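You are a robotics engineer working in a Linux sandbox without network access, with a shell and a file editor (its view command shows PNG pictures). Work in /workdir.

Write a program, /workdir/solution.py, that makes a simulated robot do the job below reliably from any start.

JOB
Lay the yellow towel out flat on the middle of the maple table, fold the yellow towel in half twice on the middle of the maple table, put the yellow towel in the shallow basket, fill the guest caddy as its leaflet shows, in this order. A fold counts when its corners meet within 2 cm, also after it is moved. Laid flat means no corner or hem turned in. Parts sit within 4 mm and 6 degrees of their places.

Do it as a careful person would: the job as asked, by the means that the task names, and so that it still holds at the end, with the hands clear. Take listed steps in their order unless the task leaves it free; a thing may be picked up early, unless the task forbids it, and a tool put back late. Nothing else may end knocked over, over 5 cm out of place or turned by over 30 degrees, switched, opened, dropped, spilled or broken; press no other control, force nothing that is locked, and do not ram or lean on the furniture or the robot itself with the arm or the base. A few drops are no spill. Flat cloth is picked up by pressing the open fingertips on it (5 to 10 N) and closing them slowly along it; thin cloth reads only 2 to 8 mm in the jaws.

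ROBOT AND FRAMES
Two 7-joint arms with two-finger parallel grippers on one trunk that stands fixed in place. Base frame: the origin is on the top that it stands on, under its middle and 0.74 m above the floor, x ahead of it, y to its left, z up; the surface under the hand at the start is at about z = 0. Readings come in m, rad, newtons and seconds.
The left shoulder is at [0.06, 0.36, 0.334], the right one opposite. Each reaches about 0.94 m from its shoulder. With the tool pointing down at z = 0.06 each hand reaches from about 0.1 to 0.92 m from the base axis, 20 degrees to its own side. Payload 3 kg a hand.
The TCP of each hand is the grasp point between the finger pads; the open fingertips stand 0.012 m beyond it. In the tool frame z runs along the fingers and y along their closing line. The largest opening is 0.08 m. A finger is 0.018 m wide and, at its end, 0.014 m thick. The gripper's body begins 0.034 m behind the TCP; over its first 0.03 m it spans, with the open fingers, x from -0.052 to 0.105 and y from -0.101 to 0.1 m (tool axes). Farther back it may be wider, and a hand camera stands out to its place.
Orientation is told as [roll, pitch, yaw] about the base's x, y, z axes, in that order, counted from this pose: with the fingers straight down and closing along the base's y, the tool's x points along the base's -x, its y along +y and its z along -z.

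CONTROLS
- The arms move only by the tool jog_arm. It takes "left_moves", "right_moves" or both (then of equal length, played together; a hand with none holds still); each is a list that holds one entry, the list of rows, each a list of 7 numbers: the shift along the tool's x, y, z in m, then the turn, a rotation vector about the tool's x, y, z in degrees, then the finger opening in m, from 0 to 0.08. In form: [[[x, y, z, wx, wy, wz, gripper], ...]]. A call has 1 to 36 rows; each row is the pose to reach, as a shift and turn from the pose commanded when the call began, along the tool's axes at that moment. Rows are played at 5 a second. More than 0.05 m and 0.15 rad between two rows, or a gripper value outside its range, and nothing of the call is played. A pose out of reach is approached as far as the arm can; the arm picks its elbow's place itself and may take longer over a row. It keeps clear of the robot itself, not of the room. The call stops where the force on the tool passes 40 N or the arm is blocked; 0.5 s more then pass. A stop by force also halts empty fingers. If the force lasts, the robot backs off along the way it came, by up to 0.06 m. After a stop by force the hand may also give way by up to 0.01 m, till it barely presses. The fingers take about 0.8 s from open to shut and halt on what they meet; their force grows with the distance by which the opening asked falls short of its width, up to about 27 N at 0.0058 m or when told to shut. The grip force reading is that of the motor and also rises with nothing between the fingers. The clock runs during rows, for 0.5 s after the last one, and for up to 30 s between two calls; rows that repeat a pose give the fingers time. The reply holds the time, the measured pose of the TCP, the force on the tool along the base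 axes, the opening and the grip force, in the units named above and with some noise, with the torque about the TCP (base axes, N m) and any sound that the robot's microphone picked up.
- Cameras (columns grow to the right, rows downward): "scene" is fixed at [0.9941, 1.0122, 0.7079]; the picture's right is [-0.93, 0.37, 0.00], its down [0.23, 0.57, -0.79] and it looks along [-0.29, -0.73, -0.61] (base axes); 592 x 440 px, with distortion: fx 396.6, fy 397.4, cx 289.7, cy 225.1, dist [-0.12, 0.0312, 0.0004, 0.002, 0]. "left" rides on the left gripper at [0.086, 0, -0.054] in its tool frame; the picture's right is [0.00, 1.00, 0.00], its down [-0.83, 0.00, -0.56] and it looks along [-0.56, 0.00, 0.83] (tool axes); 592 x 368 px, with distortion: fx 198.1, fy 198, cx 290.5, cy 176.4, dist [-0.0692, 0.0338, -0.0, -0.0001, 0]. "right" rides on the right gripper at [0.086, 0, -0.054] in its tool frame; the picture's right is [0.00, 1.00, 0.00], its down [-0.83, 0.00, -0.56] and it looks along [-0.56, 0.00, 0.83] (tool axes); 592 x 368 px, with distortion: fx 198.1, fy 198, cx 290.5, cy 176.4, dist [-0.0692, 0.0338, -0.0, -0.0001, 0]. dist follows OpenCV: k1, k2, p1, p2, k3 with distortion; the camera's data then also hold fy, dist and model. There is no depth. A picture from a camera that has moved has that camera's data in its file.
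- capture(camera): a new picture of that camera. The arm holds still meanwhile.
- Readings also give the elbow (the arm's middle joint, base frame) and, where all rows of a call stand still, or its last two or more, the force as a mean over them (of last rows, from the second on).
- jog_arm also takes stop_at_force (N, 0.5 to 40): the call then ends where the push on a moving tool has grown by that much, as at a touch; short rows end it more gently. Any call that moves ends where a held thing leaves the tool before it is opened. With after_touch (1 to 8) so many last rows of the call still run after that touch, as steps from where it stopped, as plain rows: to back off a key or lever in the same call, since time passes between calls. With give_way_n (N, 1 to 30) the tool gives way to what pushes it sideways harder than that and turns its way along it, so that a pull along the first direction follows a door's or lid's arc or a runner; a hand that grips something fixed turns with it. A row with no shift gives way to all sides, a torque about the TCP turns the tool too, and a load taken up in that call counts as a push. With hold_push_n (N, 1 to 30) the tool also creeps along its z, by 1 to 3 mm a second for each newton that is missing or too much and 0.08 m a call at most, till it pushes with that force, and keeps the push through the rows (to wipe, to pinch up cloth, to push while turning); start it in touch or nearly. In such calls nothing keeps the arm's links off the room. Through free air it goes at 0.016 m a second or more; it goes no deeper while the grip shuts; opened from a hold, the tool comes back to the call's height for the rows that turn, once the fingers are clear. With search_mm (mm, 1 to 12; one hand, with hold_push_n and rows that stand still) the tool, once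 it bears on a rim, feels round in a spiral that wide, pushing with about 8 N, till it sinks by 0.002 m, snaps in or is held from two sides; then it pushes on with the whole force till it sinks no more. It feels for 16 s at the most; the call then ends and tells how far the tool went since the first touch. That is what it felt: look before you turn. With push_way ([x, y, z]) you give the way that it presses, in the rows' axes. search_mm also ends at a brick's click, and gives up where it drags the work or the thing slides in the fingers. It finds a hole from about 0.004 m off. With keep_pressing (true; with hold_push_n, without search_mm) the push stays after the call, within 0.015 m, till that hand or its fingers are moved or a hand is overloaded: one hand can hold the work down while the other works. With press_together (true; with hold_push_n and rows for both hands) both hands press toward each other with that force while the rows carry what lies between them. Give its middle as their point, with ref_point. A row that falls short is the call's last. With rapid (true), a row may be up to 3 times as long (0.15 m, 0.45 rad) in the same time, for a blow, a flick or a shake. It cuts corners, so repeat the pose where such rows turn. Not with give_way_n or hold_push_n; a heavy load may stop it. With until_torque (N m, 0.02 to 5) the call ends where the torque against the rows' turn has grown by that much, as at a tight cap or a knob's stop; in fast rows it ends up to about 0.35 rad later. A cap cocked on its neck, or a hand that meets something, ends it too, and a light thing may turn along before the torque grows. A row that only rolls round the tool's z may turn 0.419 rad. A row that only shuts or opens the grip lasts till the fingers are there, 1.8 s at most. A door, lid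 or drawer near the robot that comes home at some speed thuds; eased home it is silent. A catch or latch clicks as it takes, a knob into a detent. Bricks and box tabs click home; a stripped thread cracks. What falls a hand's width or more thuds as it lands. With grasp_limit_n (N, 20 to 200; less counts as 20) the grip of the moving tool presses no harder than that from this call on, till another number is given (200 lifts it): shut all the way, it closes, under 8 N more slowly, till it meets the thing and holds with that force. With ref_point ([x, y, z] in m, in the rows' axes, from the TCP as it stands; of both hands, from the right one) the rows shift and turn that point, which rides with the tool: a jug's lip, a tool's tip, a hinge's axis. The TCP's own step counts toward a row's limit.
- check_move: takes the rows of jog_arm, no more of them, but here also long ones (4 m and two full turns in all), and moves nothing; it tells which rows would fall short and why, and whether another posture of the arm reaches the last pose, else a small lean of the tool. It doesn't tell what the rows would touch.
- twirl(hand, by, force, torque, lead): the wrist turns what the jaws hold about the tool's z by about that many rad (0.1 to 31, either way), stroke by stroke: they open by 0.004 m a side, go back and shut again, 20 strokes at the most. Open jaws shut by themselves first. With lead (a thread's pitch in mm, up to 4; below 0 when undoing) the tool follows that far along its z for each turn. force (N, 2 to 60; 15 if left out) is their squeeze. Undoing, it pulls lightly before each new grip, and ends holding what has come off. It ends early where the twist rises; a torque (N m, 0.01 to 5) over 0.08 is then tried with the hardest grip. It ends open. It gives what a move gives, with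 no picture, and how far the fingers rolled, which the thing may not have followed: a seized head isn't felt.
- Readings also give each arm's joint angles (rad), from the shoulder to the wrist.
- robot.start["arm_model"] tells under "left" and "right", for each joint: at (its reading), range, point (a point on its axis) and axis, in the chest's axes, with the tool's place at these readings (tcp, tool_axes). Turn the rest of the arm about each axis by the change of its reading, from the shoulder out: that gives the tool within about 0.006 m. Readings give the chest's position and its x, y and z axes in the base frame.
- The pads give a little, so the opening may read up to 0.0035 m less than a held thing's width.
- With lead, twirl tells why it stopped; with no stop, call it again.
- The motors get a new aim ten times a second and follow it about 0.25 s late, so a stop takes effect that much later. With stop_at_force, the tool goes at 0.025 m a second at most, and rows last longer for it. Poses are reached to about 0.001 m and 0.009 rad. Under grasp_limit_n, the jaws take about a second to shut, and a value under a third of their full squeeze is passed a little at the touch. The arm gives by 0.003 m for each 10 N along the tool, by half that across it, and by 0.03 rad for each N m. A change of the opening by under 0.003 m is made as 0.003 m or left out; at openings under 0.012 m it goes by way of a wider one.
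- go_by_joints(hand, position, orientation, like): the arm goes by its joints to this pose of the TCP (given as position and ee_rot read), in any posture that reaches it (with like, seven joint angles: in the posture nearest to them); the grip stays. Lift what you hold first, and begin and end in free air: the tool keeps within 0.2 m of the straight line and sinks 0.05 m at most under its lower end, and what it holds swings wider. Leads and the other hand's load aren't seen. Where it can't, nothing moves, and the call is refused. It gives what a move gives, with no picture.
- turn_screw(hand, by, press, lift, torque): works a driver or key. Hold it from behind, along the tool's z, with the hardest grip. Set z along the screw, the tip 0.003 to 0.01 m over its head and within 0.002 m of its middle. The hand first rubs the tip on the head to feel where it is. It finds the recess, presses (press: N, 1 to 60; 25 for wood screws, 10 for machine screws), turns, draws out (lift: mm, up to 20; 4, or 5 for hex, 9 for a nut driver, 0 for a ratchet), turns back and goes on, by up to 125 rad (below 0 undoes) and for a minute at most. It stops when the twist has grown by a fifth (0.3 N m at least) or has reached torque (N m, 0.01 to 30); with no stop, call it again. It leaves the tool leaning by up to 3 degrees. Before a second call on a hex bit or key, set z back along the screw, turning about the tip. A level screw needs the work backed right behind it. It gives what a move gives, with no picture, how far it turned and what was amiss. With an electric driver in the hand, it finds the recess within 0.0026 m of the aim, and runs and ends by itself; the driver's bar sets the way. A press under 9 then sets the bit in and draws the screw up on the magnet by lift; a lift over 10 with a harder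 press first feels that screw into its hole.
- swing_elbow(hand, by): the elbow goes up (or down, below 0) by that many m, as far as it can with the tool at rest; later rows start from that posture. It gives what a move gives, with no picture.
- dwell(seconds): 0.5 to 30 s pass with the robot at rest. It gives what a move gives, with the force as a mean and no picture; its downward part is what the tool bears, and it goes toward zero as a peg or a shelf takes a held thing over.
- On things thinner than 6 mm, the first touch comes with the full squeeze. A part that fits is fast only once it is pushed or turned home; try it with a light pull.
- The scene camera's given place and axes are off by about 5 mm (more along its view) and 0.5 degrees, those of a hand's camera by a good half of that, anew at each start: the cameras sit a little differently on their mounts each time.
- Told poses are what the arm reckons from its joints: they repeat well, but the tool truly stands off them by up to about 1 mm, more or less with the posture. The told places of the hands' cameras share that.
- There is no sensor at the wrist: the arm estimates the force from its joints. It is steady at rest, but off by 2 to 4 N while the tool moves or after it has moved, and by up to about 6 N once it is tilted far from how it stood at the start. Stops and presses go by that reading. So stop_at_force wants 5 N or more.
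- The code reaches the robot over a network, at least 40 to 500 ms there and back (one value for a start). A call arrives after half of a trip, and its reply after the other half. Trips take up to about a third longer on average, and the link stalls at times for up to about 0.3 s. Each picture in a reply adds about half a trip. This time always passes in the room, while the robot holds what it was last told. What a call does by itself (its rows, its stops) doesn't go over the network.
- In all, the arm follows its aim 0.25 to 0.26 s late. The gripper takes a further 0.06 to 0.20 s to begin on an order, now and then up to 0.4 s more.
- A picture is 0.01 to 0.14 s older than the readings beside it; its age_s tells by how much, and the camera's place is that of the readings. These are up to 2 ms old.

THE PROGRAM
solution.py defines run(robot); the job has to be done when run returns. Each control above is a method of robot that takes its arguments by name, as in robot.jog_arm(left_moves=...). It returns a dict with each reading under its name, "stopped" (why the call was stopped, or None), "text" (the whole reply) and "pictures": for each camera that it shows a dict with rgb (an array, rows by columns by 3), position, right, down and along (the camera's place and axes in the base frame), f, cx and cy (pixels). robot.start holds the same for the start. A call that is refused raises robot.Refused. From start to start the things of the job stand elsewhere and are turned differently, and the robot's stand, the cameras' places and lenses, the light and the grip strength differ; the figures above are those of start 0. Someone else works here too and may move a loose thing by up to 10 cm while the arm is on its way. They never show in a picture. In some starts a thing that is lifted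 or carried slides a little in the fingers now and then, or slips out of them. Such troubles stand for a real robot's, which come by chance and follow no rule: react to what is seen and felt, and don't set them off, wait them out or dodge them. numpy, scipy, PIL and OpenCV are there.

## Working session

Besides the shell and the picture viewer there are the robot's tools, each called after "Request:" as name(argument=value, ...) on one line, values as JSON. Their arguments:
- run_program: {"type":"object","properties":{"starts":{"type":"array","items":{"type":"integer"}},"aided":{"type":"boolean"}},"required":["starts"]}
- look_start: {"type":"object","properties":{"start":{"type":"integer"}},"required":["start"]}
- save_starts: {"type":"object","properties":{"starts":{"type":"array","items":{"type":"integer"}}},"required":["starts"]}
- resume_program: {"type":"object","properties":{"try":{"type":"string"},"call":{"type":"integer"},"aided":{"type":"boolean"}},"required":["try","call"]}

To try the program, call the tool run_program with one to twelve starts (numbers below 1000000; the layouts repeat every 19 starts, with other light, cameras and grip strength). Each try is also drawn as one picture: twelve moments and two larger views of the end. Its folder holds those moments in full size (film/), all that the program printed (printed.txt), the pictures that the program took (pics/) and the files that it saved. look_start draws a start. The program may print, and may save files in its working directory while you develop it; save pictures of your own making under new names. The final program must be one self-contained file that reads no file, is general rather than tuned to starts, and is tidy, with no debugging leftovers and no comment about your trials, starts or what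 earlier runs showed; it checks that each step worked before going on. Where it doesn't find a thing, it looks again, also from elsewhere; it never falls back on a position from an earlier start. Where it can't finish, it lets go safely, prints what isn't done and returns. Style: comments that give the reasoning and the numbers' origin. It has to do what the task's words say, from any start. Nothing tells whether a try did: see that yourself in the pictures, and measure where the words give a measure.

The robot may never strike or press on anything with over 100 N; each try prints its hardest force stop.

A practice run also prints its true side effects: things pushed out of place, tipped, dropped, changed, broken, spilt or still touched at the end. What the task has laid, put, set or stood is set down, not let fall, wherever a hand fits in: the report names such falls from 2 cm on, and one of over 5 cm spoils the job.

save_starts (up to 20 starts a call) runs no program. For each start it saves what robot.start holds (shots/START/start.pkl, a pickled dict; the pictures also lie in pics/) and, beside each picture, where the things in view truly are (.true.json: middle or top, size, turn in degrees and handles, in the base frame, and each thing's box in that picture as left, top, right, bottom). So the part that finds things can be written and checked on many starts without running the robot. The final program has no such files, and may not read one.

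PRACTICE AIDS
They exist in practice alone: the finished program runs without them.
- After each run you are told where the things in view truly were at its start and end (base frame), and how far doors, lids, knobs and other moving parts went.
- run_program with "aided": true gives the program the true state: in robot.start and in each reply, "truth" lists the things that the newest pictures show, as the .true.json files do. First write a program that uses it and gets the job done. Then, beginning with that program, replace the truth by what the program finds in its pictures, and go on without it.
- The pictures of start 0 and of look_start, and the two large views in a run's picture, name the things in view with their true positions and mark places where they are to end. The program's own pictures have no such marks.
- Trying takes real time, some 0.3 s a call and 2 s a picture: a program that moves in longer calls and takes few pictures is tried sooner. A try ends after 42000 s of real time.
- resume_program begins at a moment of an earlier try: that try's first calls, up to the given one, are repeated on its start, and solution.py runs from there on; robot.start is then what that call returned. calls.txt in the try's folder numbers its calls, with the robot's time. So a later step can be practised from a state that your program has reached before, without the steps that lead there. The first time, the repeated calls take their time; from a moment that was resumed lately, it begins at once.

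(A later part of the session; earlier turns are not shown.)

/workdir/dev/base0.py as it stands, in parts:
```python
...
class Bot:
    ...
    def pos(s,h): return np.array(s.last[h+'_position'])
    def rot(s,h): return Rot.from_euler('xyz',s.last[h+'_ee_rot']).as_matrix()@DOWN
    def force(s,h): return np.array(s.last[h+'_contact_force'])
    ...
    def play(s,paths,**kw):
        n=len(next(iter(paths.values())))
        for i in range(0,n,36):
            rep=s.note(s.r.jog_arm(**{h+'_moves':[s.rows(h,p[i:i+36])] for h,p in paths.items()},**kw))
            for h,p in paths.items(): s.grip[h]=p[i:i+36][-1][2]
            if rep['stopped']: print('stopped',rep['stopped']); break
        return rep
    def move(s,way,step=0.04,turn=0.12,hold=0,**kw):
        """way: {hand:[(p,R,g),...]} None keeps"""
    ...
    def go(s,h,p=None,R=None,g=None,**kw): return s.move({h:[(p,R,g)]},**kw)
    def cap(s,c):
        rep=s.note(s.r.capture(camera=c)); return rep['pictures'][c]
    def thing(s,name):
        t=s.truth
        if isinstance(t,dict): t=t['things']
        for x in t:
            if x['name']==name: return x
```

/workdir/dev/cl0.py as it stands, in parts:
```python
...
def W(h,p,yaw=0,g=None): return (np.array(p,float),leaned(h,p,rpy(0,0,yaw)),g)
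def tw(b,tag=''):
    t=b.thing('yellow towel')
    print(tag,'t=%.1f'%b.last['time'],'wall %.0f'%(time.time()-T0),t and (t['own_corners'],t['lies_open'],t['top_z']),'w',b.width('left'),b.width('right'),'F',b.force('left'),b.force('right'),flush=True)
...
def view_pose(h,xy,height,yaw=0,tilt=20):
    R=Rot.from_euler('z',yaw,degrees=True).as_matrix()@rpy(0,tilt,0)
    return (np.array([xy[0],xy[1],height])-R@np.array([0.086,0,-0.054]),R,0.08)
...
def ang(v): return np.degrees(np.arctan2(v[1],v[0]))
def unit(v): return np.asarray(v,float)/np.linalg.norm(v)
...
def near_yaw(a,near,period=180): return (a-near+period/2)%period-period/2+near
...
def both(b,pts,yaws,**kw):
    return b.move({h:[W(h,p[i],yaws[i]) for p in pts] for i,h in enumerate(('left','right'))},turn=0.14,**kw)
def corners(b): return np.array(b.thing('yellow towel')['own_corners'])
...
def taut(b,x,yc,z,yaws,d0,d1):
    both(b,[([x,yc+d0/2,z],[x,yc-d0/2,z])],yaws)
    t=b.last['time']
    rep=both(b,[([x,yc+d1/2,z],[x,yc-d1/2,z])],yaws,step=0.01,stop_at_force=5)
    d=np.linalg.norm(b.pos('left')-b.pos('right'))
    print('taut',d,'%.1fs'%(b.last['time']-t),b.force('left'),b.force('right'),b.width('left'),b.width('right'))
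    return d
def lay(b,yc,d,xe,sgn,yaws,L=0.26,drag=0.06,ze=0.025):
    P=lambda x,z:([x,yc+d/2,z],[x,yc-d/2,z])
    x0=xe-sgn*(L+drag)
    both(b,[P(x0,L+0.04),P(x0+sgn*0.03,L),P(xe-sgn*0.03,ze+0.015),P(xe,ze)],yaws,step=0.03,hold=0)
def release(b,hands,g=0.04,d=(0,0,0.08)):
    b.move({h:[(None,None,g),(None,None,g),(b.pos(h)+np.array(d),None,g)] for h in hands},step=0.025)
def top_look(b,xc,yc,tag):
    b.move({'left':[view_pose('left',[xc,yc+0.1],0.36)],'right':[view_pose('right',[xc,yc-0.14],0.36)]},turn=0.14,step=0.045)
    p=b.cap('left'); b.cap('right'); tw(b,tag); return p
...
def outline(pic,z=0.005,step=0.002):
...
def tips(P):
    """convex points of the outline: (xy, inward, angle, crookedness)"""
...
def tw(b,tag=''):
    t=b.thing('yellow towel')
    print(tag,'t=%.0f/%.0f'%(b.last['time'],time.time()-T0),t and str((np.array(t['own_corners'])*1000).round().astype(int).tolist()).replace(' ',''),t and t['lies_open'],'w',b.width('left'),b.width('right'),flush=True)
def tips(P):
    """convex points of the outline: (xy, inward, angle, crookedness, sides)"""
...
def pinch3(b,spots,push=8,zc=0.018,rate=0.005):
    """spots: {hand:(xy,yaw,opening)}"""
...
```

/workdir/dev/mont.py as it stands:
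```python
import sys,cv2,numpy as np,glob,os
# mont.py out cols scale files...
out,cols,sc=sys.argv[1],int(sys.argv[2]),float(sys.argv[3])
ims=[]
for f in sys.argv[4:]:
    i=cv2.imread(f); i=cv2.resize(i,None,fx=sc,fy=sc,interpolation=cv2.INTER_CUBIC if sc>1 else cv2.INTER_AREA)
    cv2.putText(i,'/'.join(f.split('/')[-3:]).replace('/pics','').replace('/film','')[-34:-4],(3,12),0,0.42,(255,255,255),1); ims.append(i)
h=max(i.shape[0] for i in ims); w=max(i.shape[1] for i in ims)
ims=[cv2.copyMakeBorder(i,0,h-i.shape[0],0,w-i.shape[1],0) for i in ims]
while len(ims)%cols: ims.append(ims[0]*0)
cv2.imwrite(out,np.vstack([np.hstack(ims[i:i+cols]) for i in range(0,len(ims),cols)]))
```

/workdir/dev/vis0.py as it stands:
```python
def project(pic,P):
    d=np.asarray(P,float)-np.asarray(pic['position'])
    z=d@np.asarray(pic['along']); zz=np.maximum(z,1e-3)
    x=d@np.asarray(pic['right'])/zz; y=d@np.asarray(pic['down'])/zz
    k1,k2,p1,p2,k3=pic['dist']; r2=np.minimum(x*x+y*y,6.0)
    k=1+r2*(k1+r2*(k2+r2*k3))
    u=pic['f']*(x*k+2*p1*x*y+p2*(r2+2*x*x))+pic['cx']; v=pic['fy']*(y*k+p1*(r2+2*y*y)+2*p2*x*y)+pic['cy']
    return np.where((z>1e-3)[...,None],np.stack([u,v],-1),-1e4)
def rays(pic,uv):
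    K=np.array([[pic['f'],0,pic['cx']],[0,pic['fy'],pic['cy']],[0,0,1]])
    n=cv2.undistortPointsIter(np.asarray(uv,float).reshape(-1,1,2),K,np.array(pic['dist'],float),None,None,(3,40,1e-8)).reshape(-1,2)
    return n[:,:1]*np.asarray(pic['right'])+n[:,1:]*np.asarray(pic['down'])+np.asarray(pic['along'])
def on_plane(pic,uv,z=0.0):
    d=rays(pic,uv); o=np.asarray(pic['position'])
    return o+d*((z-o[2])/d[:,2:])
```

View /workdir/v/a.png

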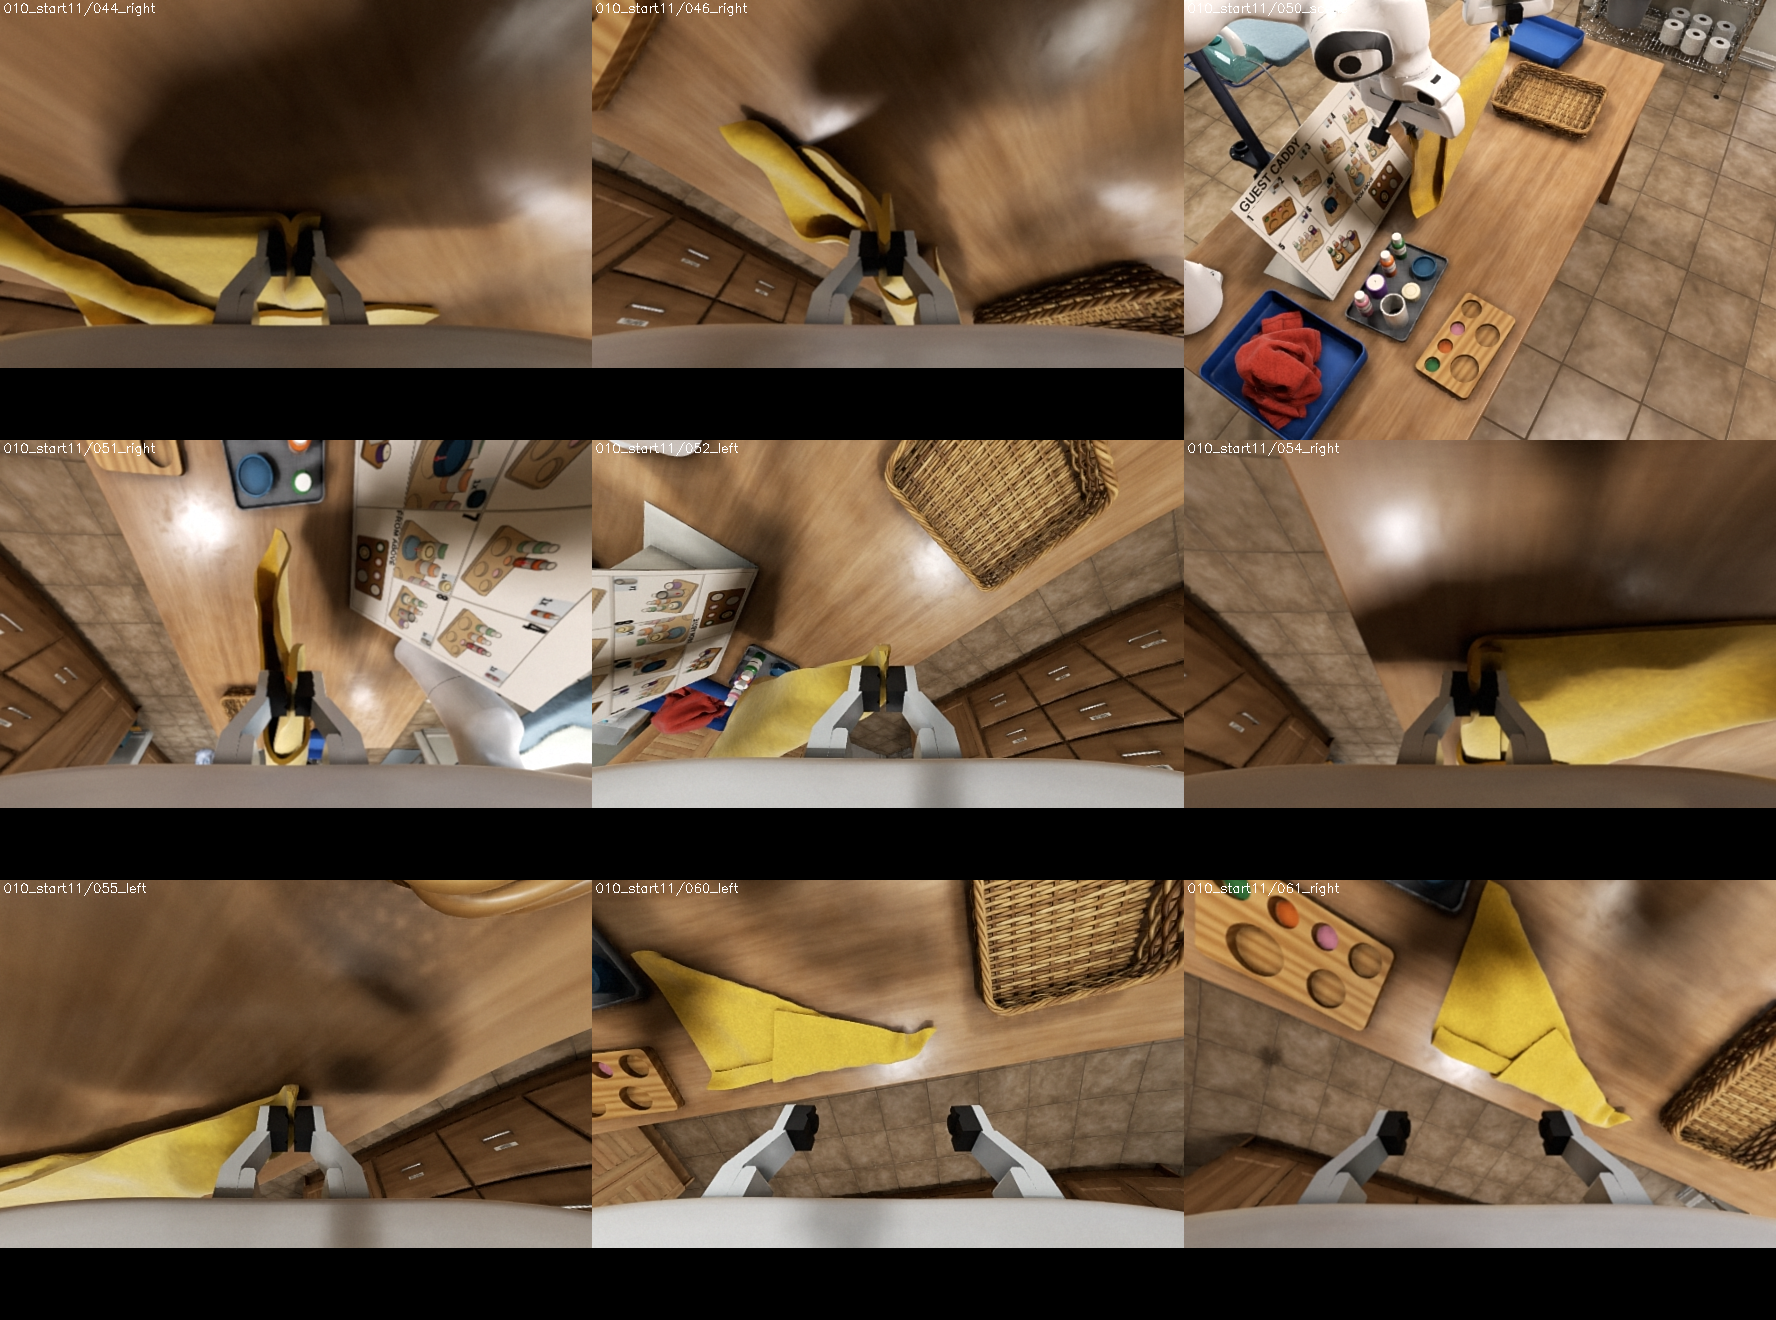

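```bash
cd /workdir; sed -n 24,50p runs/010_start11/calls.txt | tr '\n' ';'; cat > dev/e7.py <<'E'
def run(robot):
    global T0; T0=time.time()
    try: run2(robot)
    except SystemError as e: print(e)
def shake(b,d,n=2):
    paths={h:[] for h in('left','right')}
    for h in paths:
        p,R=b.pos(h),b.rot(h)
        for k in range(n): paths[h]+=[(p+d,R,0),(p+d,R,0),(p,R,0),(p,R,0)]
    b.play(paths,rapid=True)
def run2(robot):
    b=Bot(robot); yc=0.265
    if b.last['time']>90:
        b.move({'left':[(b.pos('left')+[0.06,-0.01,0.05],None,None)],'right':[(b.pos('right')+[0.06,0.01,0.05],None,None)]})
        shake(b,np.array([0,0,0.12])); b.cap('scene'); tw(b,'shake z')
        shake(b,np.array([0.12,0,0])); b.cap('scene'); tw(b,'shake x')
        d=0.378; yaws=(-45,90)
    else:
        release(b,('left',))
        b.move({'left':[view_pose('left',[0.54,yc+0.05],0.30)]},turn=0.14)
        P=outline(b.cap('left')); tw(b,'W seen'); T=tips(P)
        c=corners(b); D=3
        tip,inw,_,_,sd=min(T,key=lambda t:np.linalg.norm(t[0]-c[D,:2])); print('D',c[D],tip,sd)
        sd.sort(key=lambda d:-d@(b.pos('right')[:2]-tip)); ul,us=sd
        y1=near_yaw(ang(us),-45); print(y1)
        pinch3(b,{'left':(tip+0.030*ul+0.016*us,y1,0.046)}); b.cap('left'); tw(b,'pinch')
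        yaws=(0,45)
        b.move({'left':[(b.pos('left')+[0,0,0.1],None,None)],'right':[(b.pos('right')+[0,0,0.1],None,None)]}); b.cap('left'); tw(b,'lift')
        d=taut(b,0.45,yc,0.33,yaws,0.31,0.39); b.cap('scene'); b.cap('right'); b.cap('left'); tw(b,'taut')
    lay(b,yc,d-0.012,0.67,1,yaws); b.cap('right'); b.cap('left');tw(b,'lay'); release(b,('left','right'),g=0.05,d=(0.0,0,0.08))
    top_look(b,0.57,yc,'flat?')
E
cat dev/base0.py dev/vis0.py dev/cl0.py dev/e7.py > solution.py
```

```text
24 68.8 s capture;25 72.1 s jog_arm;26 74.7 s jog_arm;27 77.2 s jog_arm;28 77.3 s capture;29 77.5 s capture;30 79.7 s jog_arm;31 90.6 s jog_arm;32 90.7 s capture;33 92.0 s jog_arm;34 92.1 s capture;35 94.6 s jog_arm;36 97.1 s jog_arm;37 97.2 s capture;38 97.4 s capture;39 97.6 s capture;40 102.1 s jog_arm;41 102.3 s capture;42 102.5 s capture;43 105.2 s jog_arm;44 108.1 s jog_arm;45 108.3 s capture;46 108.5 s capture;
```

Request:
resume_program(try="010_start11", call=36, aided=true)

```text
start 11: the program ran to its end; ended at 117 s after 12 calls; force stops 0; side effects: none; picture: runs/011_start11/film.png
truly, at the start (base frame, m): yellow towel middle [0.537, 0.279, 0.022], its own corners [[0.521, 0.218, 0.003], [0.447, 0.337, 0.004], [0.51, 0.342, 0.041], [0.593, 0.185, 0.003]], 29% lying open; middle of the maple table top [0.46, 0.28, 0.0], turned 90.0 degrees; towel basket top [0.489, 0.637, 0.008], turned 93.0 degrees; bamboo guest caddy middle [0.644, -0.125, 0.008], turned 87.0 degrees; mini shampoo middle [0.403, -0.013, 0.043], turned 95.0 degrees; mini lotion middle [0.418, -0.168, 0.043], turned 95.0 degrees; mini body wash middle [0.408, -0.062, 0.043], turned 95.0 degrees; votive candle middle [0.413, -0.115, 0.025], turned 95.0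 degrees; round guest dish middle [0.474, -0.02, 0.015], turned 95.0 degrees; guest cup middle [0.486, -0.149, 0.039], turned 95.0 degrees; round guest soap middle [0.482, -0.086, 0.015], turned 95.0 degrees; gray toiletry tray middle [0.447, -0.087, 0.007], turned 95.0 degrees; shallow basket middle [0.489, 0.637, 0.023], turned 93.0 degrees
truly, at the end (base frame, m): yellow towel middle [0.617, 0.228, 0.01], its own corners [[0.646, 0.461, 0.025], [0.645, 0.071, 0.009], [0.455, 0.05, 0.008], [0.572, 0.225, 0.017]], 45% lying open; middle of the maple table top [0.46, 0.28, 0.0], turned 90.0 degrees; towel basket top [0.489, 0.637, 0.008], turned 93.0 degrees; bamboo guest caddy middle [0.644, -0.125, 0.008], turned 87.0 degrees; mini shampoo middle [0.403, -0.013, 0.043], turned 95.0 degrees; mini lotion middle [0.418, -0.168, 0.043], turned 95.0 degrees; mini body wash middle [0.408, -0.062, 0.043], turned 95.0 degrees; votive candle middle [0.413, -0.115, 0.025], turned 95.0 degrees; round guest dish middle [0.474, -0.02, 0.015], turned 95.0 degrees; guest cup middle [0.486, -0.149, 0.039], turned 95.0 degrees; round guest soap middle [0.482, -0.086, 0.015], turned 95.0 degrees; gray toiletry tray middle [0.447, -0.087, 0.007], turned 95.0 degrees; shallow basket middle [0.489, 0.637, 0.023], turned 93.0 degrees
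shake z t=101/48 [[465,461,381],[478,71,348],[490,36,147],[468,226,256]] 0.2 w 0.0033 0.0041
shake x t=105/90 [[465,461,381],[478,70,350],[534,34,155],[454,223,261]] 0.25 w 0.0033 0.0041
lay t=110/151 [[657,464,26],[655,67,7],[456,49,5],[571,225,17]] 0.45 w 0.0033 0.0041
flat? t=116/183 [[646,461,25],[645,71,9],[455,50,8],[572,225,17]] 0.45 w 0.0725 0.0733
```

Request:
resume_program(try="009_start11", call=25, aided=true)

```text
start 11: the program ran to its end; ended at 116 s after 20 calls; force stops 0; side effects: none; picture: runs/012_start11/film.png
truly, at the start (base frame, m): yellow towel middle [0.537, 0.279, 0.022], its own corners [[0.521, 0.218, 0.003], [0.447, 0.337, 0.004], [0.51, 0.342, 0.041], [0.593, 0.185, 0.003]], 29% lying open; middle of the maple table top [0.46, 0.28, 0.0], turned 90.0 degrees; towel basket top [0.489, 0.637, 0.008], turned 93.0 degrees; bamboo guest caddy middle [0.644, -0.125, 0.008], turned 87.0 degrees; mini shampoo middle [0.403, -0.013, 0.043], turned 95.0 degrees; mini lotion middle [0.418, -0.168, 0.043], turned 95.0 degrees; mini body wash middle [0.408, -0.062, 0.043], turned 95.0 degrees; votive candle middle [0.413, -0.115, 0.025], turned 95.0 degrees; round guest dish middle [0.474, -0.02, 0.015], turned 95.0 degrees; guest cup middle [0.486, -0.149, 0.039], turned 95.0 degrees; round guest soap middle [0.482, -0.086, 0.015], turned 95.0 degrees; gray toiletry tray middle [0.447, -0.087, 0.007], turned 95.0 degrees; shallow basket middle [0.489, 0.637, 0.023], turned 93.0 degrees
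truly, at the end (base frame, m): yellow towel middle [0.584, 0.271, 0.005], its own corners [[0.486, 0.493, 0.003], [0.442, 0.079, 0.003], [0.703, 0.078, 0.015], [0.65, 0.446, 0.01]], 87% lying open; middle of the maple table top [0.46, 0.28, 0.0], turned 90.0 degrees; towel basket top [0.489, 0.637, 0.008], turned 93.0 degrees; bamboo guest caddy middle [0.644, -0.125, 0.008], turned 87.0 degrees; mini shampoo middle [0.403, -0.013, 0.043], turned 95.0 degrees; mini lotion middle [0.418, -0.168, 0.043], turned 95.0 degrees; mini body wash middle [0.408, -0.062, 0.043], turned 95.0 degrees; votive candle middle [0.413, -0.115, 0.025], turned 95.0 degrees; round guest dish middle [0.474, -0.02, 0.015], turned 95.0 degrees; guest cup middle [0.486, -0.149, 0.039], turned 95.0 degrees; round guest soap middle [0.482, -0.086, 0.015], turned 95.0 degrees; gray toiletry tray middle [0.447, -0.087, 0.007], turned 95.0 degrees; shallow basket middle [0.489, 0.637, 0.023], turned 93.0 degrees
W seen t=78/35 [[686,450,15],[506,125,3],[668,68,51],[508,282,5]] 0.46 w 0.0799 0.0037
D [0.508 0.282 0.005] [0.5072 0.2817] [array([0.798 , 0.6026]), array([ 0.5801, -0.8145])]
37.05746056580574
  closed 15.1s [0.0178 3.7   ] [0.016  8.4    0.0041]
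pinch t=95/142 [[686,450,16],[506,125,3],[668,68,51],[518,270,2]] 0.44 w 0.0041 0.0037
lift t=97/153 [[664,421,6],[542,59,3],[668,68,151],[520,266,85]] 0.43 w 0.0041 0.0037
stopped stopped in row 2 (left hand): the force on the tool changed by as much as was asked; the commanded pose now lies on the row's line, as far along as the tool got
taut 0.321302023025066 1.3s [-0.7 -3.7 -0.2] [ 0.9  2.8 -1.1] 0.0041 0.0037
taut t=101/186 [[474,472,93],[427,61,94],[464,124,330],[437,437,300]] 0.14 w 0.0041 0.0037
lay t=106/237 [[486,493,3],[443,79,3],[686,128,27],[656,436,8]] 0.81 w 0.0041 0.0037
flat? t=115/289 [[486,493,3],[442,79,3],[703,78,15],[650,446,10]] 0.87 w 0.0714 0.0714
```

```bash
cd /workdir; ls -ld --time-style=full-iso runs/01*
```

```text
drwxr-xr-x 4 agent agent 4096 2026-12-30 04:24:48.900224058 +0000 runs/010_start11
drwxr-xr-x 4 agent agent 4096 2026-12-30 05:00:38.628127516 +0000 runs/011_start11
drwxr-xr-x 4 agent agent 4096 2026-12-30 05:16:39.388084369 +0000 runs/012_start11
```

```bash
cd /workdir; python3 dev/mont.py v/a.png 3 1.0 $(ls runs/012_start11/pics/*.png | tail -10 | grep -v scene); tail -22 runs/012_start11/calls.txt | tr '\n' ';'
```

```text
24 68.8 s capture;25 72.1 s jog_arm;26 74.7 s jog_arm;27 77.8 s jog_arm;28 77.9 s capture;29 80.3 s jog_arm;30 95.4 s jog_arm;31 95.6 s capture;32 96.9 s jog_arm;33 97.0 s capture;34 99.4 s jog_arm;35 100.7 s jog_arm;36 100.9 s capture;37 101.1 s capture;38 101.3 s capture;39 106.0 s jog_arm;40 106.2 s capture;41 106.4 s capture;42 113.1 s jog_arm;43 115.0 s jog_arm;44 115.2 s capture;45 115.4 s capture;
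```

View /workdir/v/a.png

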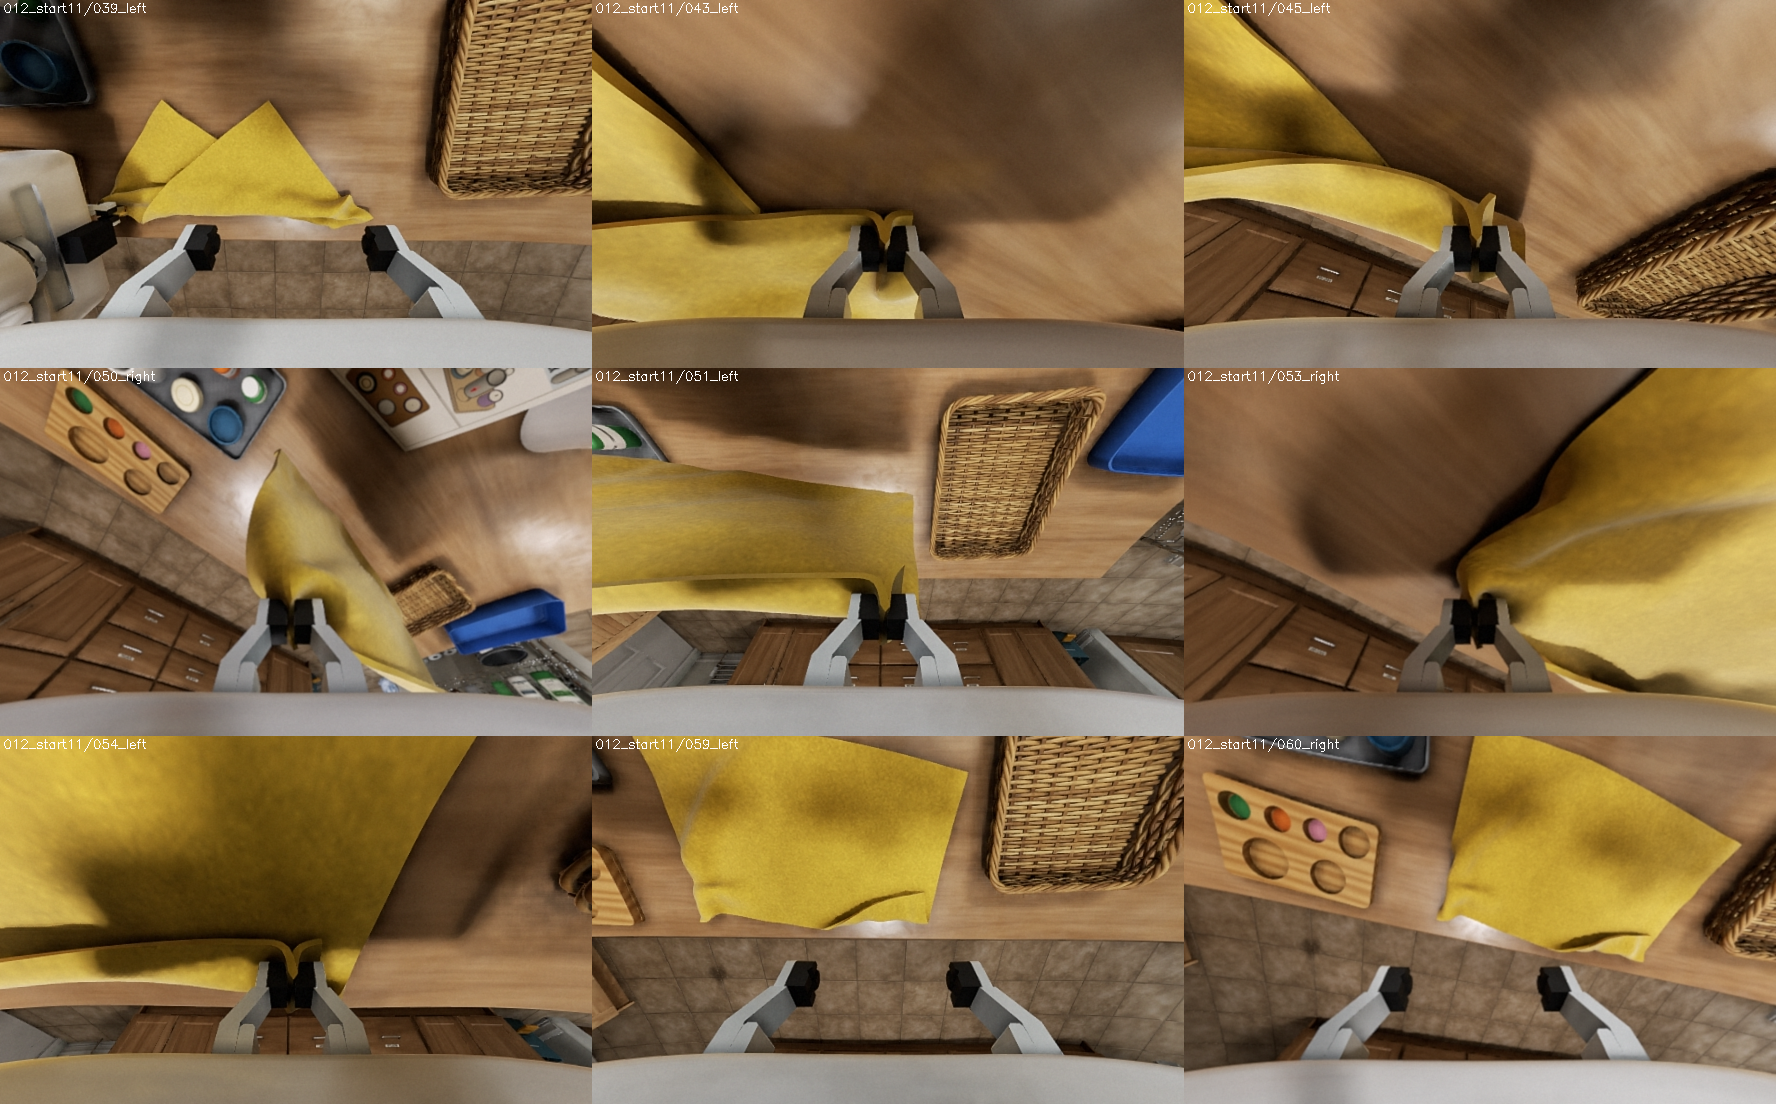

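```bash
cd /workdir; cat > dev/e8.py <<'E'
def run(robot):
    global T0; T0=time.time()
    try: run2(robot)
    except SystemError as e: print(e)
def unpinch(b,hands,g=0.05,up=0.07):
    b.move({h:[(None,None,g),(b.pos(h)+[0,0,up],None,g)] for h in hands},step=0.035)
def run2(robot):
    b=Bot(robot); yc=0.265
    c=corners(b)[:,:2]; L,R=c[0],c[1]; ul=unit(L-R); us=np.array([ul[1],-ul[0]])
    yaw=near_yaw(ang(us),0)
    pinch3(b,{'left':(L-0.030*ul+0.015*us,yaw,0.046),'right':(R+0.030*ul+0.015*us,yaw,0.046)},rate=0.009); b.cap('left'); b.cap('right'); tw(b,'pinch')
    b.move({h:[(b.pos(h)+[0.02,0,0.08],None,None)] for h in('left','right')})
    P=lambda x,z,d=0.335:([x,yc+d/2,z],[x,yc-d/2,z])
    both(b,[P(0.60,0.24),P(0.72,0.33),P(0.75,0.31)],(0,0),hold=3); b.cap('scene'); tw(b,'hang')
    both(b,[P(0.72,0.27),P(0.48,0.045),P(0.45,0.022)],(0,0),step=0.03); b.cap('left'); b.cap('right'); tw(b,'lay')
    unpinch(b,('left','right')); top_look(b,0.54,yc,'flat?')
    c=corners(b)[:,:2]; L=(c[0]+c[3])/2; R=(c[1]+c[2])/2; ul=unit(L-R)
    pinch3(b,{'left':(L-0.018*ul,near_yaw(ang(ul),90),0.05),'right':(R+0.018*ul,near_yaw(ang(ul),-90),0.05)},rate=0.009); b.cap('left'); b.cap('right'); tw(b,'pinch mid')
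    b.move({h:[(b.pos(h)+[0,0,0.17],None,None)] for h in('left','right')},hold=2); b.cap('scene');  b.cap('left'); tw(b,'hang mid')
    d=np.linalg.norm(b.pos('left')-b.pos('right'))
    both(b,[P(0.44,0.17,d),P(0.47,0.135,d),P(0.61,0.04,d),P(0.63,0.026,d)],(90,-90),step=0.025); b.cap('left'); b.cap('right'); tw(b,'lay mid')
    unpinch(b,('left','right')); top_look(b,0.54,yc,'fold1?')
E
cat dev/base0.py dev/vis0.py dev/cl0.py dev/e8.py > solution.py
```

```text
(no output)
```

Request:
resume_program(try="012_start11", call=45, aided=true)

```text
start 11: the program ran to its end; ended at 170 s after 28 calls; force stops 0; side effects: none; picture: runs/013_start11/film.png
truly, at the start (base frame, m): yellow towel middle [0.537, 0.279, 0.022], its own corners [[0.521, 0.218, 0.003], [0.447, 0.337, 0.004], [0.51, 0.342, 0.041], [0.593, 0.185, 0.003]], 29% lying open; middle of the maple table top [0.46, 0.28, 0.0], turned 90.0 degrees; towel basket top [0.489, 0.637, 0.008], turned 93.0 degrees; bamboo guest caddy middle [0.644, -0.125, 0.008], turned 87.0 degrees; mini shampoo middle [0.403, -0.013, 0.043], turned 95.0 degrees; mini lotion middle [0.418, -0.168, 0.043], turned 95.0 degrees; mini body wash middle [0.408, -0.062, 0.043], turned 95.0 degrees; votive candle middle [0.413, -0.115, 0.025], turned 95.0 degrees; round guest dish middle [0.474, -0.02, 0.015], turned 95.0 degrees; guest cup middle [0.486, -0.149, 0.039], turned 95.0 degrees; round guest soap middle [0.482, -0.086, 0.015], turned 95.0 degrees; gray toiletry tray middle [0.447, -0.087, 0.007], turned 95.0 degrees; shallow basket middle [0.489, 0.637, 0.023], turned 93.0 degrees
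truly, at the end (base frame, m): yellow towel middle [0.573, 0.266, 0.008], its own corners [[0.511, 0.467, 0.003], [0.518, 0.061, 0.003], [0.561, 0.062, 0.003], [0.556, 0.47, 0.003]], 48% lying open; middle of the maple table top [0.46, 0.28, 0.0], turned 90.0 degrees; towel basket top [0.489, 0.637, 0.008], turned 93.0 degrees; bamboo guest caddy middle [0.644, -0.125, 0.008], turned 87.0 degrees; mini shampoo middle [0.403, -0.013, 0.043], turned 95.0 degrees; mini lotion middle [0.418, -0.168, 0.043], turned 95.0 degrees; mini body wash middle [0.408, -0.062, 0.043], turned 95.0 degrees; votive candle middle [0.413, -0.115, 0.025], turned 95.0 degrees; round guest dish middle [0.474, -0.02, 0.015], turned 95.0 degrees; guest cup middle [0.486, -0.149, 0.039], turned 95.0 degrees; round guest soap middle [0.482, -0.086, 0.015], turned 95.0 degrees; gray toiletry tray middle [0.447, -0.087, 0.007], turned 95.0 degrees; shallow basket middle [0.489, 0.637, 0.023], turned 93.0 degrees; guest caddy leaflet middle [0.215, 0.01, 0.133], turned 98.0 degrees
  closed 7.5s [0.0177 1.9    0.0188 1.4   ] [ 0.0172 10.4     0.0074  0.016   7.      0.0044]
pinch t=126/76 [[484,461,2],[447,100,2],[701,68,5],[641,444,9]] 0.85 w 0.0074 0.0044
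hang t=131/115 [[735,437,296],[749,90,279],[790,70,80],[772,478,71]] 0.23 w 0.0044 0.0041
lay t=135/146 [[435,433,7],[442,81,3],[693,53,6],[702,470,3]] 0.93 w 0.0037 0.0041
flat? t=140/171 [[429,455,3],[431,61,3],[693,54,6],[701,470,3]] 0.98 w 0.0795 0.0799
  closed 12.8s [0.0177 1.9    0.0168 1.6   ] [0.016  8.2    0.0037 0.0159 8.2    0.0078]
pinch mid t=156/293 [[450,466,3],[444,57,3],[674,54,7],[682,469,3]] 0.9 w 0.0037 0.0078
hang mid t=159/323 [[559,466,50],[557,59,50],[586,55,52],[575,470,50]] 0.14 w 0.0037 0.0041
lay mid t=163/377 [[517,470,3],[519,61,3],[562,62,3],[559,472,3]] 0.48 w 0.0041 0.0041
fold1? t=169/422 [[511,467,3],[518,61,3],[561,62,3],[556,470,3]] 0.48 w 0.0799 0.0799
```

```bash
cd /workdir; python3 dev/mont.py v/a.png 3 1.0 $(ls runs/013_start11/pics/*.png | tail -15 | grep -v scene | sed -n '1,2p;3,20p' | head -12); tail -28 runs/013_start11/calls.txt | tr '\n' ';'
```

```text
46 118.3 s jog_arm;47 125.8 s jog_arm;48 126.0 s capture;49 126.2 s capture;50 127.5 s jog_arm;51 130.7 s jog_arm;52 130.9 s capture;53 134.7 s jog_arm;54 134.8 s capture;55 135.1 s capture;56 137.7 s jog_arm;57 139.7 s jog_arm;58 139.8 s capture;59 140.1 s capture;60 143.6 s jog_arm;61 156.4 s jog_arm;62 156.6 s capture;63 156.8 s capture;64 158.9 s jog_arm;65 159.0 s capture;66 159.3 s capture;67 163.2 s jog_arm;68 163.3 s capture;69 163.5 s capture;70 166.0 s jog_arm;71 169.0 s jog_arm;72 169.2 s capture;73 169.4 s capture;
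```

View /workdir/v/a.png

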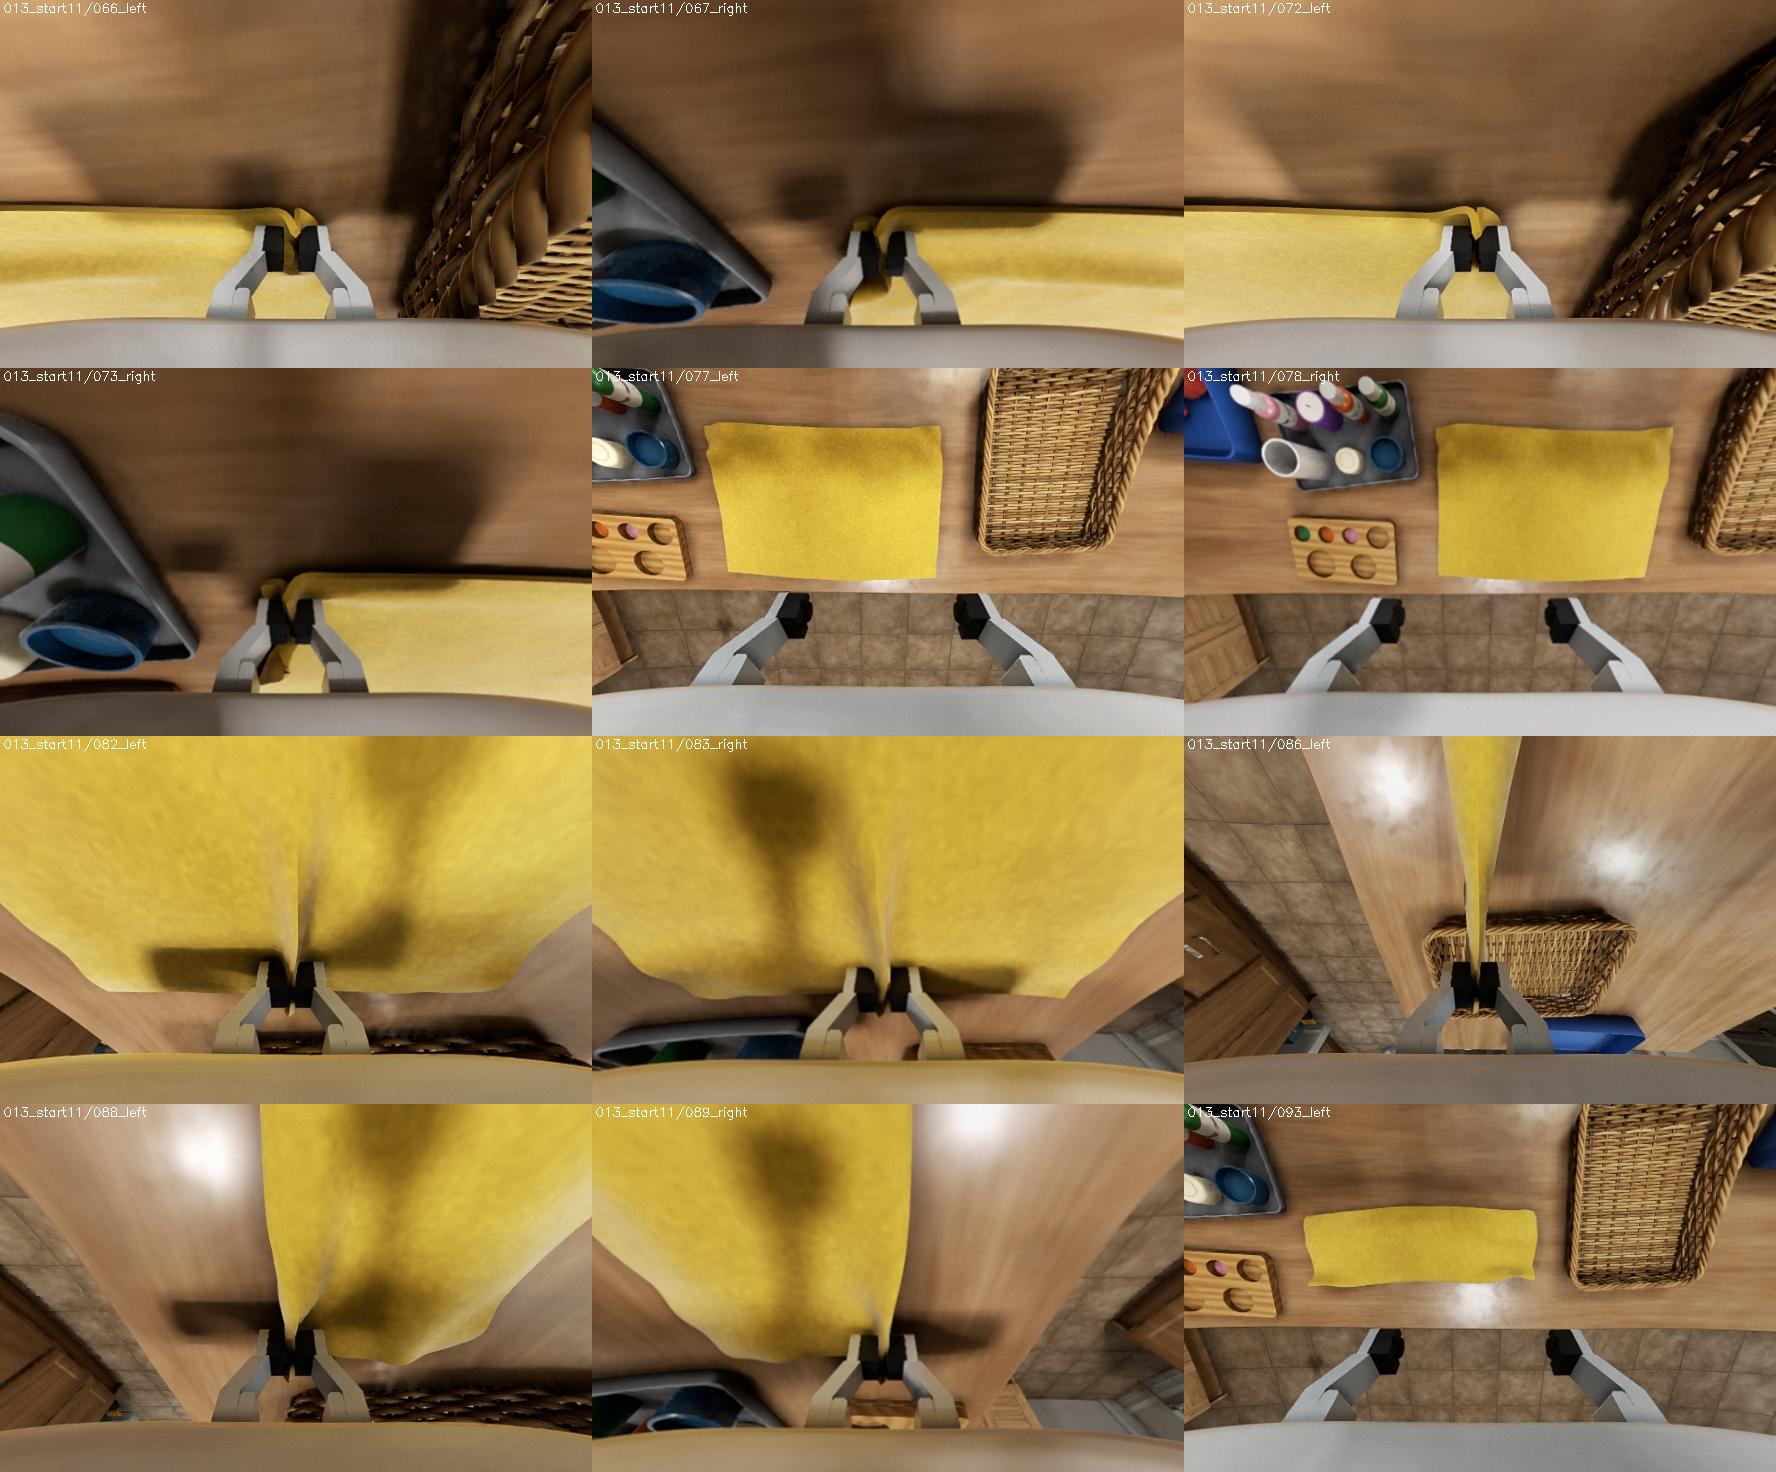

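```bash
cd /workdir; cat > dev/e9.py <<'E'
def run(robot):
    global T0; T0=time.time()
    try: run2(robot)
    except SystemError as e: print(e)
def unpinch(b,hands,g=0.05,up=0.07):
    b.move({h:[(None,None,g),(b.pos(h)+[0,0,up],None,g)] for h in hands},step=0.035)
def run2(robot):
    b=Bot(robot); yc=0.265
    d=np.linalg.norm(b.pos('left')-b.pos('right')); print(b.pos('left'),b.pos('right'),b.force('left'),b.force('right'))
    P=lambda x,z:([x,yc+d/2,z],[x,yc-d/2,z])
    L=0.139
    for name,prof,step in (('A',[(0,L+0.006),(0.08,L-0.006),(0.13,L-0.026),(0.22,0.04),(0.24,0.026)],0.025),
                      ('B',[(0,L+0.003),(0.05,L-0.012),(0.10,L-0.03),(0.22,0.04),(0.24,0.026)],0.045),
                      ('C',[(0,L+0.006),(0.08,L-0.006),(0.13,L-0.026),(0.22,0.04),(0.24,0.026)],0.025)):
        s,x0=(1,0.40) if name=='A' else (-1,0.70)
        both(b,[P(b.pos('left')[0],0.16),P(x0,0.16)],(90,-90),hold=2); tw(b,'hang')
        both(b,[P(x0+s*h,z) for h,z in prof[:3]],(90,-90),step=step); tw(b,'touch')
        both(b,[P(x0+s*h,z) for h,z in prof[3:]],(90,-90),step=step); tw(b,'lay '+name)
    unpinch(b,('left','right')); top_look(b,0.54,yc,'fold1?')
    c=corners(b)[:,:2]; m=np.array(b.thing('yellow towel')['middle'])[:2]; print(m)
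    b.move({'right':[W('right',[0.5,-0.15,0.3])]})
    pinch3(b,{'left':(m,0,0.056)},rate=0.009,zc=0.024); b.cap('left'); tw(b,'pinch mid2')
    b.go('left',b.pos('left')+[0,0,0.22],hold=2); b.cap('scene'); b.cap('right'); tw(b,'hang mid2')
E
cat dev/base0.py dev/vis0.py dev/cl0.py dev/e9.py > solution.py; sed -i 's/^def tw(b,tag=..):\n    t=b.thing/&/' solution.py; cat >> solution.py <<'E'
_tw=tw
def tw(b,tag=''):
    b.cap('scene'); _tw(b,tag)
E
```

```text
(no output)
```

Request:
resume_program(try="013_start11", call=66, aided=true)

```text
start 11: the program crashed; ended at 188 s after 23 calls; force stops 0; side effects: none; picture: runs/014_start11/film.png
truly, at the start (base frame, m): yellow towel middle [0.537, 0.279, 0.022], its own corners [[0.521, 0.218, 0.003], [0.447, 0.337, 0.004], [0.51, 0.342, 0.041], [0.593, 0.185, 0.003]], 29% lying open; middle of the maple table top [0.46, 0.28, 0.0], turned 90.0 degrees; towel basket top [0.489, 0.637, 0.008], turned 93.0 degrees; bamboo guest caddy middle [0.644, -0.125, 0.008], turned 87.0 degrees; mini shampoo middle [0.403, -0.013, 0.043], turned 95.0 degrees; mini lotion middle [0.418, -0.168, 0.043], turned 95.0 degrees; mini body wash middle [0.408, -0.062, 0.043], turned 95.0 degrees; votive candle middle [0.413, -0.115, 0.025], turned 95.0 degrees; round guest dish middle [0.474, -0.02, 0.015], turned 95.0 degrees; guest cup middle [0.486, -0.149, 0.039], turned 95.0 degrees; round guest soap middle [0.482, -0.086, 0.015], turned 95.0 degrees; gray toiletry tray middle [0.447, -0.087, 0.007], turned 95.0 degrees; shallow basket middle [0.489, 0.637, 0.023], turned 93.0 degrees
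truly, at the end (base frame, m): yellow towel middle [0.522, 0.266, 0.007], its own corners [[0.574, 0.472, 0.004], [0.578, 0.063, 0.003], [0.582, 0.063, 0.01], [0.581, 0.47, 0.009]], 50% lying open; middle of the maple table top [0.46, 0.28, 0.0], turned 90.0 degrees; towel basket top [0.489, 0.637, 0.008], turned 93.0 degrees; bamboo guest caddy middle [0.644, -0.125, 0.008], turned 87.0 degrees; mini shampoo middle [0.403, -0.013, 0.043], turned 95.0 degrees; mini lotion middle [0.418, -0.168, 0.043], turned 95.0 degrees; mini body wash middle [0.408, -0.062, 0.043], turned 95.0 degrees; votive candle middle [0.413, -0.115, 0.025], turned 95.0 degrees; round guest dish middle [0.474, -0.02, 0.015], turned 95.0 degrees; guest cup middle [0.486, -0.149, 0.039], turned 95.0 degrees; round guest soap middle [0.482, -0.086, 0.015], turned 95.0 degrees; gray toiletry tray middle [0.447, -0.087, 0.007], turned 95.0 degrees; shallow basket middle [0.489, 0.637, 0.023], turned 93.0 degrees; guest caddy leaflet middle [0.215, 0.01, 0.133], turned 98.0 degrees
[0.5662 0.4465 0.1832] [0.5626 0.0763 0.1821] [ 0.9  1.8 -0.2] [ 2.   0.3 -0.3]
hang t=162/34 [[384,469,29],[384,63,27],[408,59,28],[405,472,28]] 0.13 w 0.0037 0.0041
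touch t=165/80 [[470,469,4],[471,62,5],[480,57,3],[477,475,3]] 0.31 w 0.0037 0.0041
lay A t=167/110 [[524,469,7],[527,63,7],[535,59,3],[531,475,4]] 0.49 w 0.0041 0.0041
hang t=169/148 [[706,471,26],[709,62,26],[731,60,31],[722,473,27]] 0.16 w 0.0037 0.0041
touch t=171/172 [[654,474,3],[657,61,3],[664,60,9],[664,474,5]] 0.33 w 0.0037 0.0041
lay B t=173/202 [[567,474,4],[569,61,3],[576,60,10],[580,474,8]] 0.49 w 0.0037 0.0041
hang t=177/246 [[697,473,24],[688,64,25],[721,60,27],[714,474,25]] 0.14 w 0.0037 0.0041
touch t=179/267 [[623,475,3],[624,59,3],[632,59,9],[631,473,4]] 0.31 w 0.0037 0.0041
lay C t=181/291 [[568,474,4],[570,60,3],[574,60,10],[576,472,8]] 0.49 w 0.0037 0.0041
fold1? t=188/325 [[574,472,4],[578,63,3],[582,63,10],[581,470,9]] 0.5 w 0.0799 0.0799
Traceback (most recent call last):
  File "solution.py", line 253, in run
    try: run2(robot)
         ~~~~^^^^^^^
  File "solution.py", line 270, in run2
    c=corners(b)[:,:2]; m=np.array(b.thing('yellow towel')['middle'])[:2]; print(m)
                                   ~~~~~~~~~~~~~~~~~~~~~~~^^^^^^^^^^
KeyError: 'middle'
```

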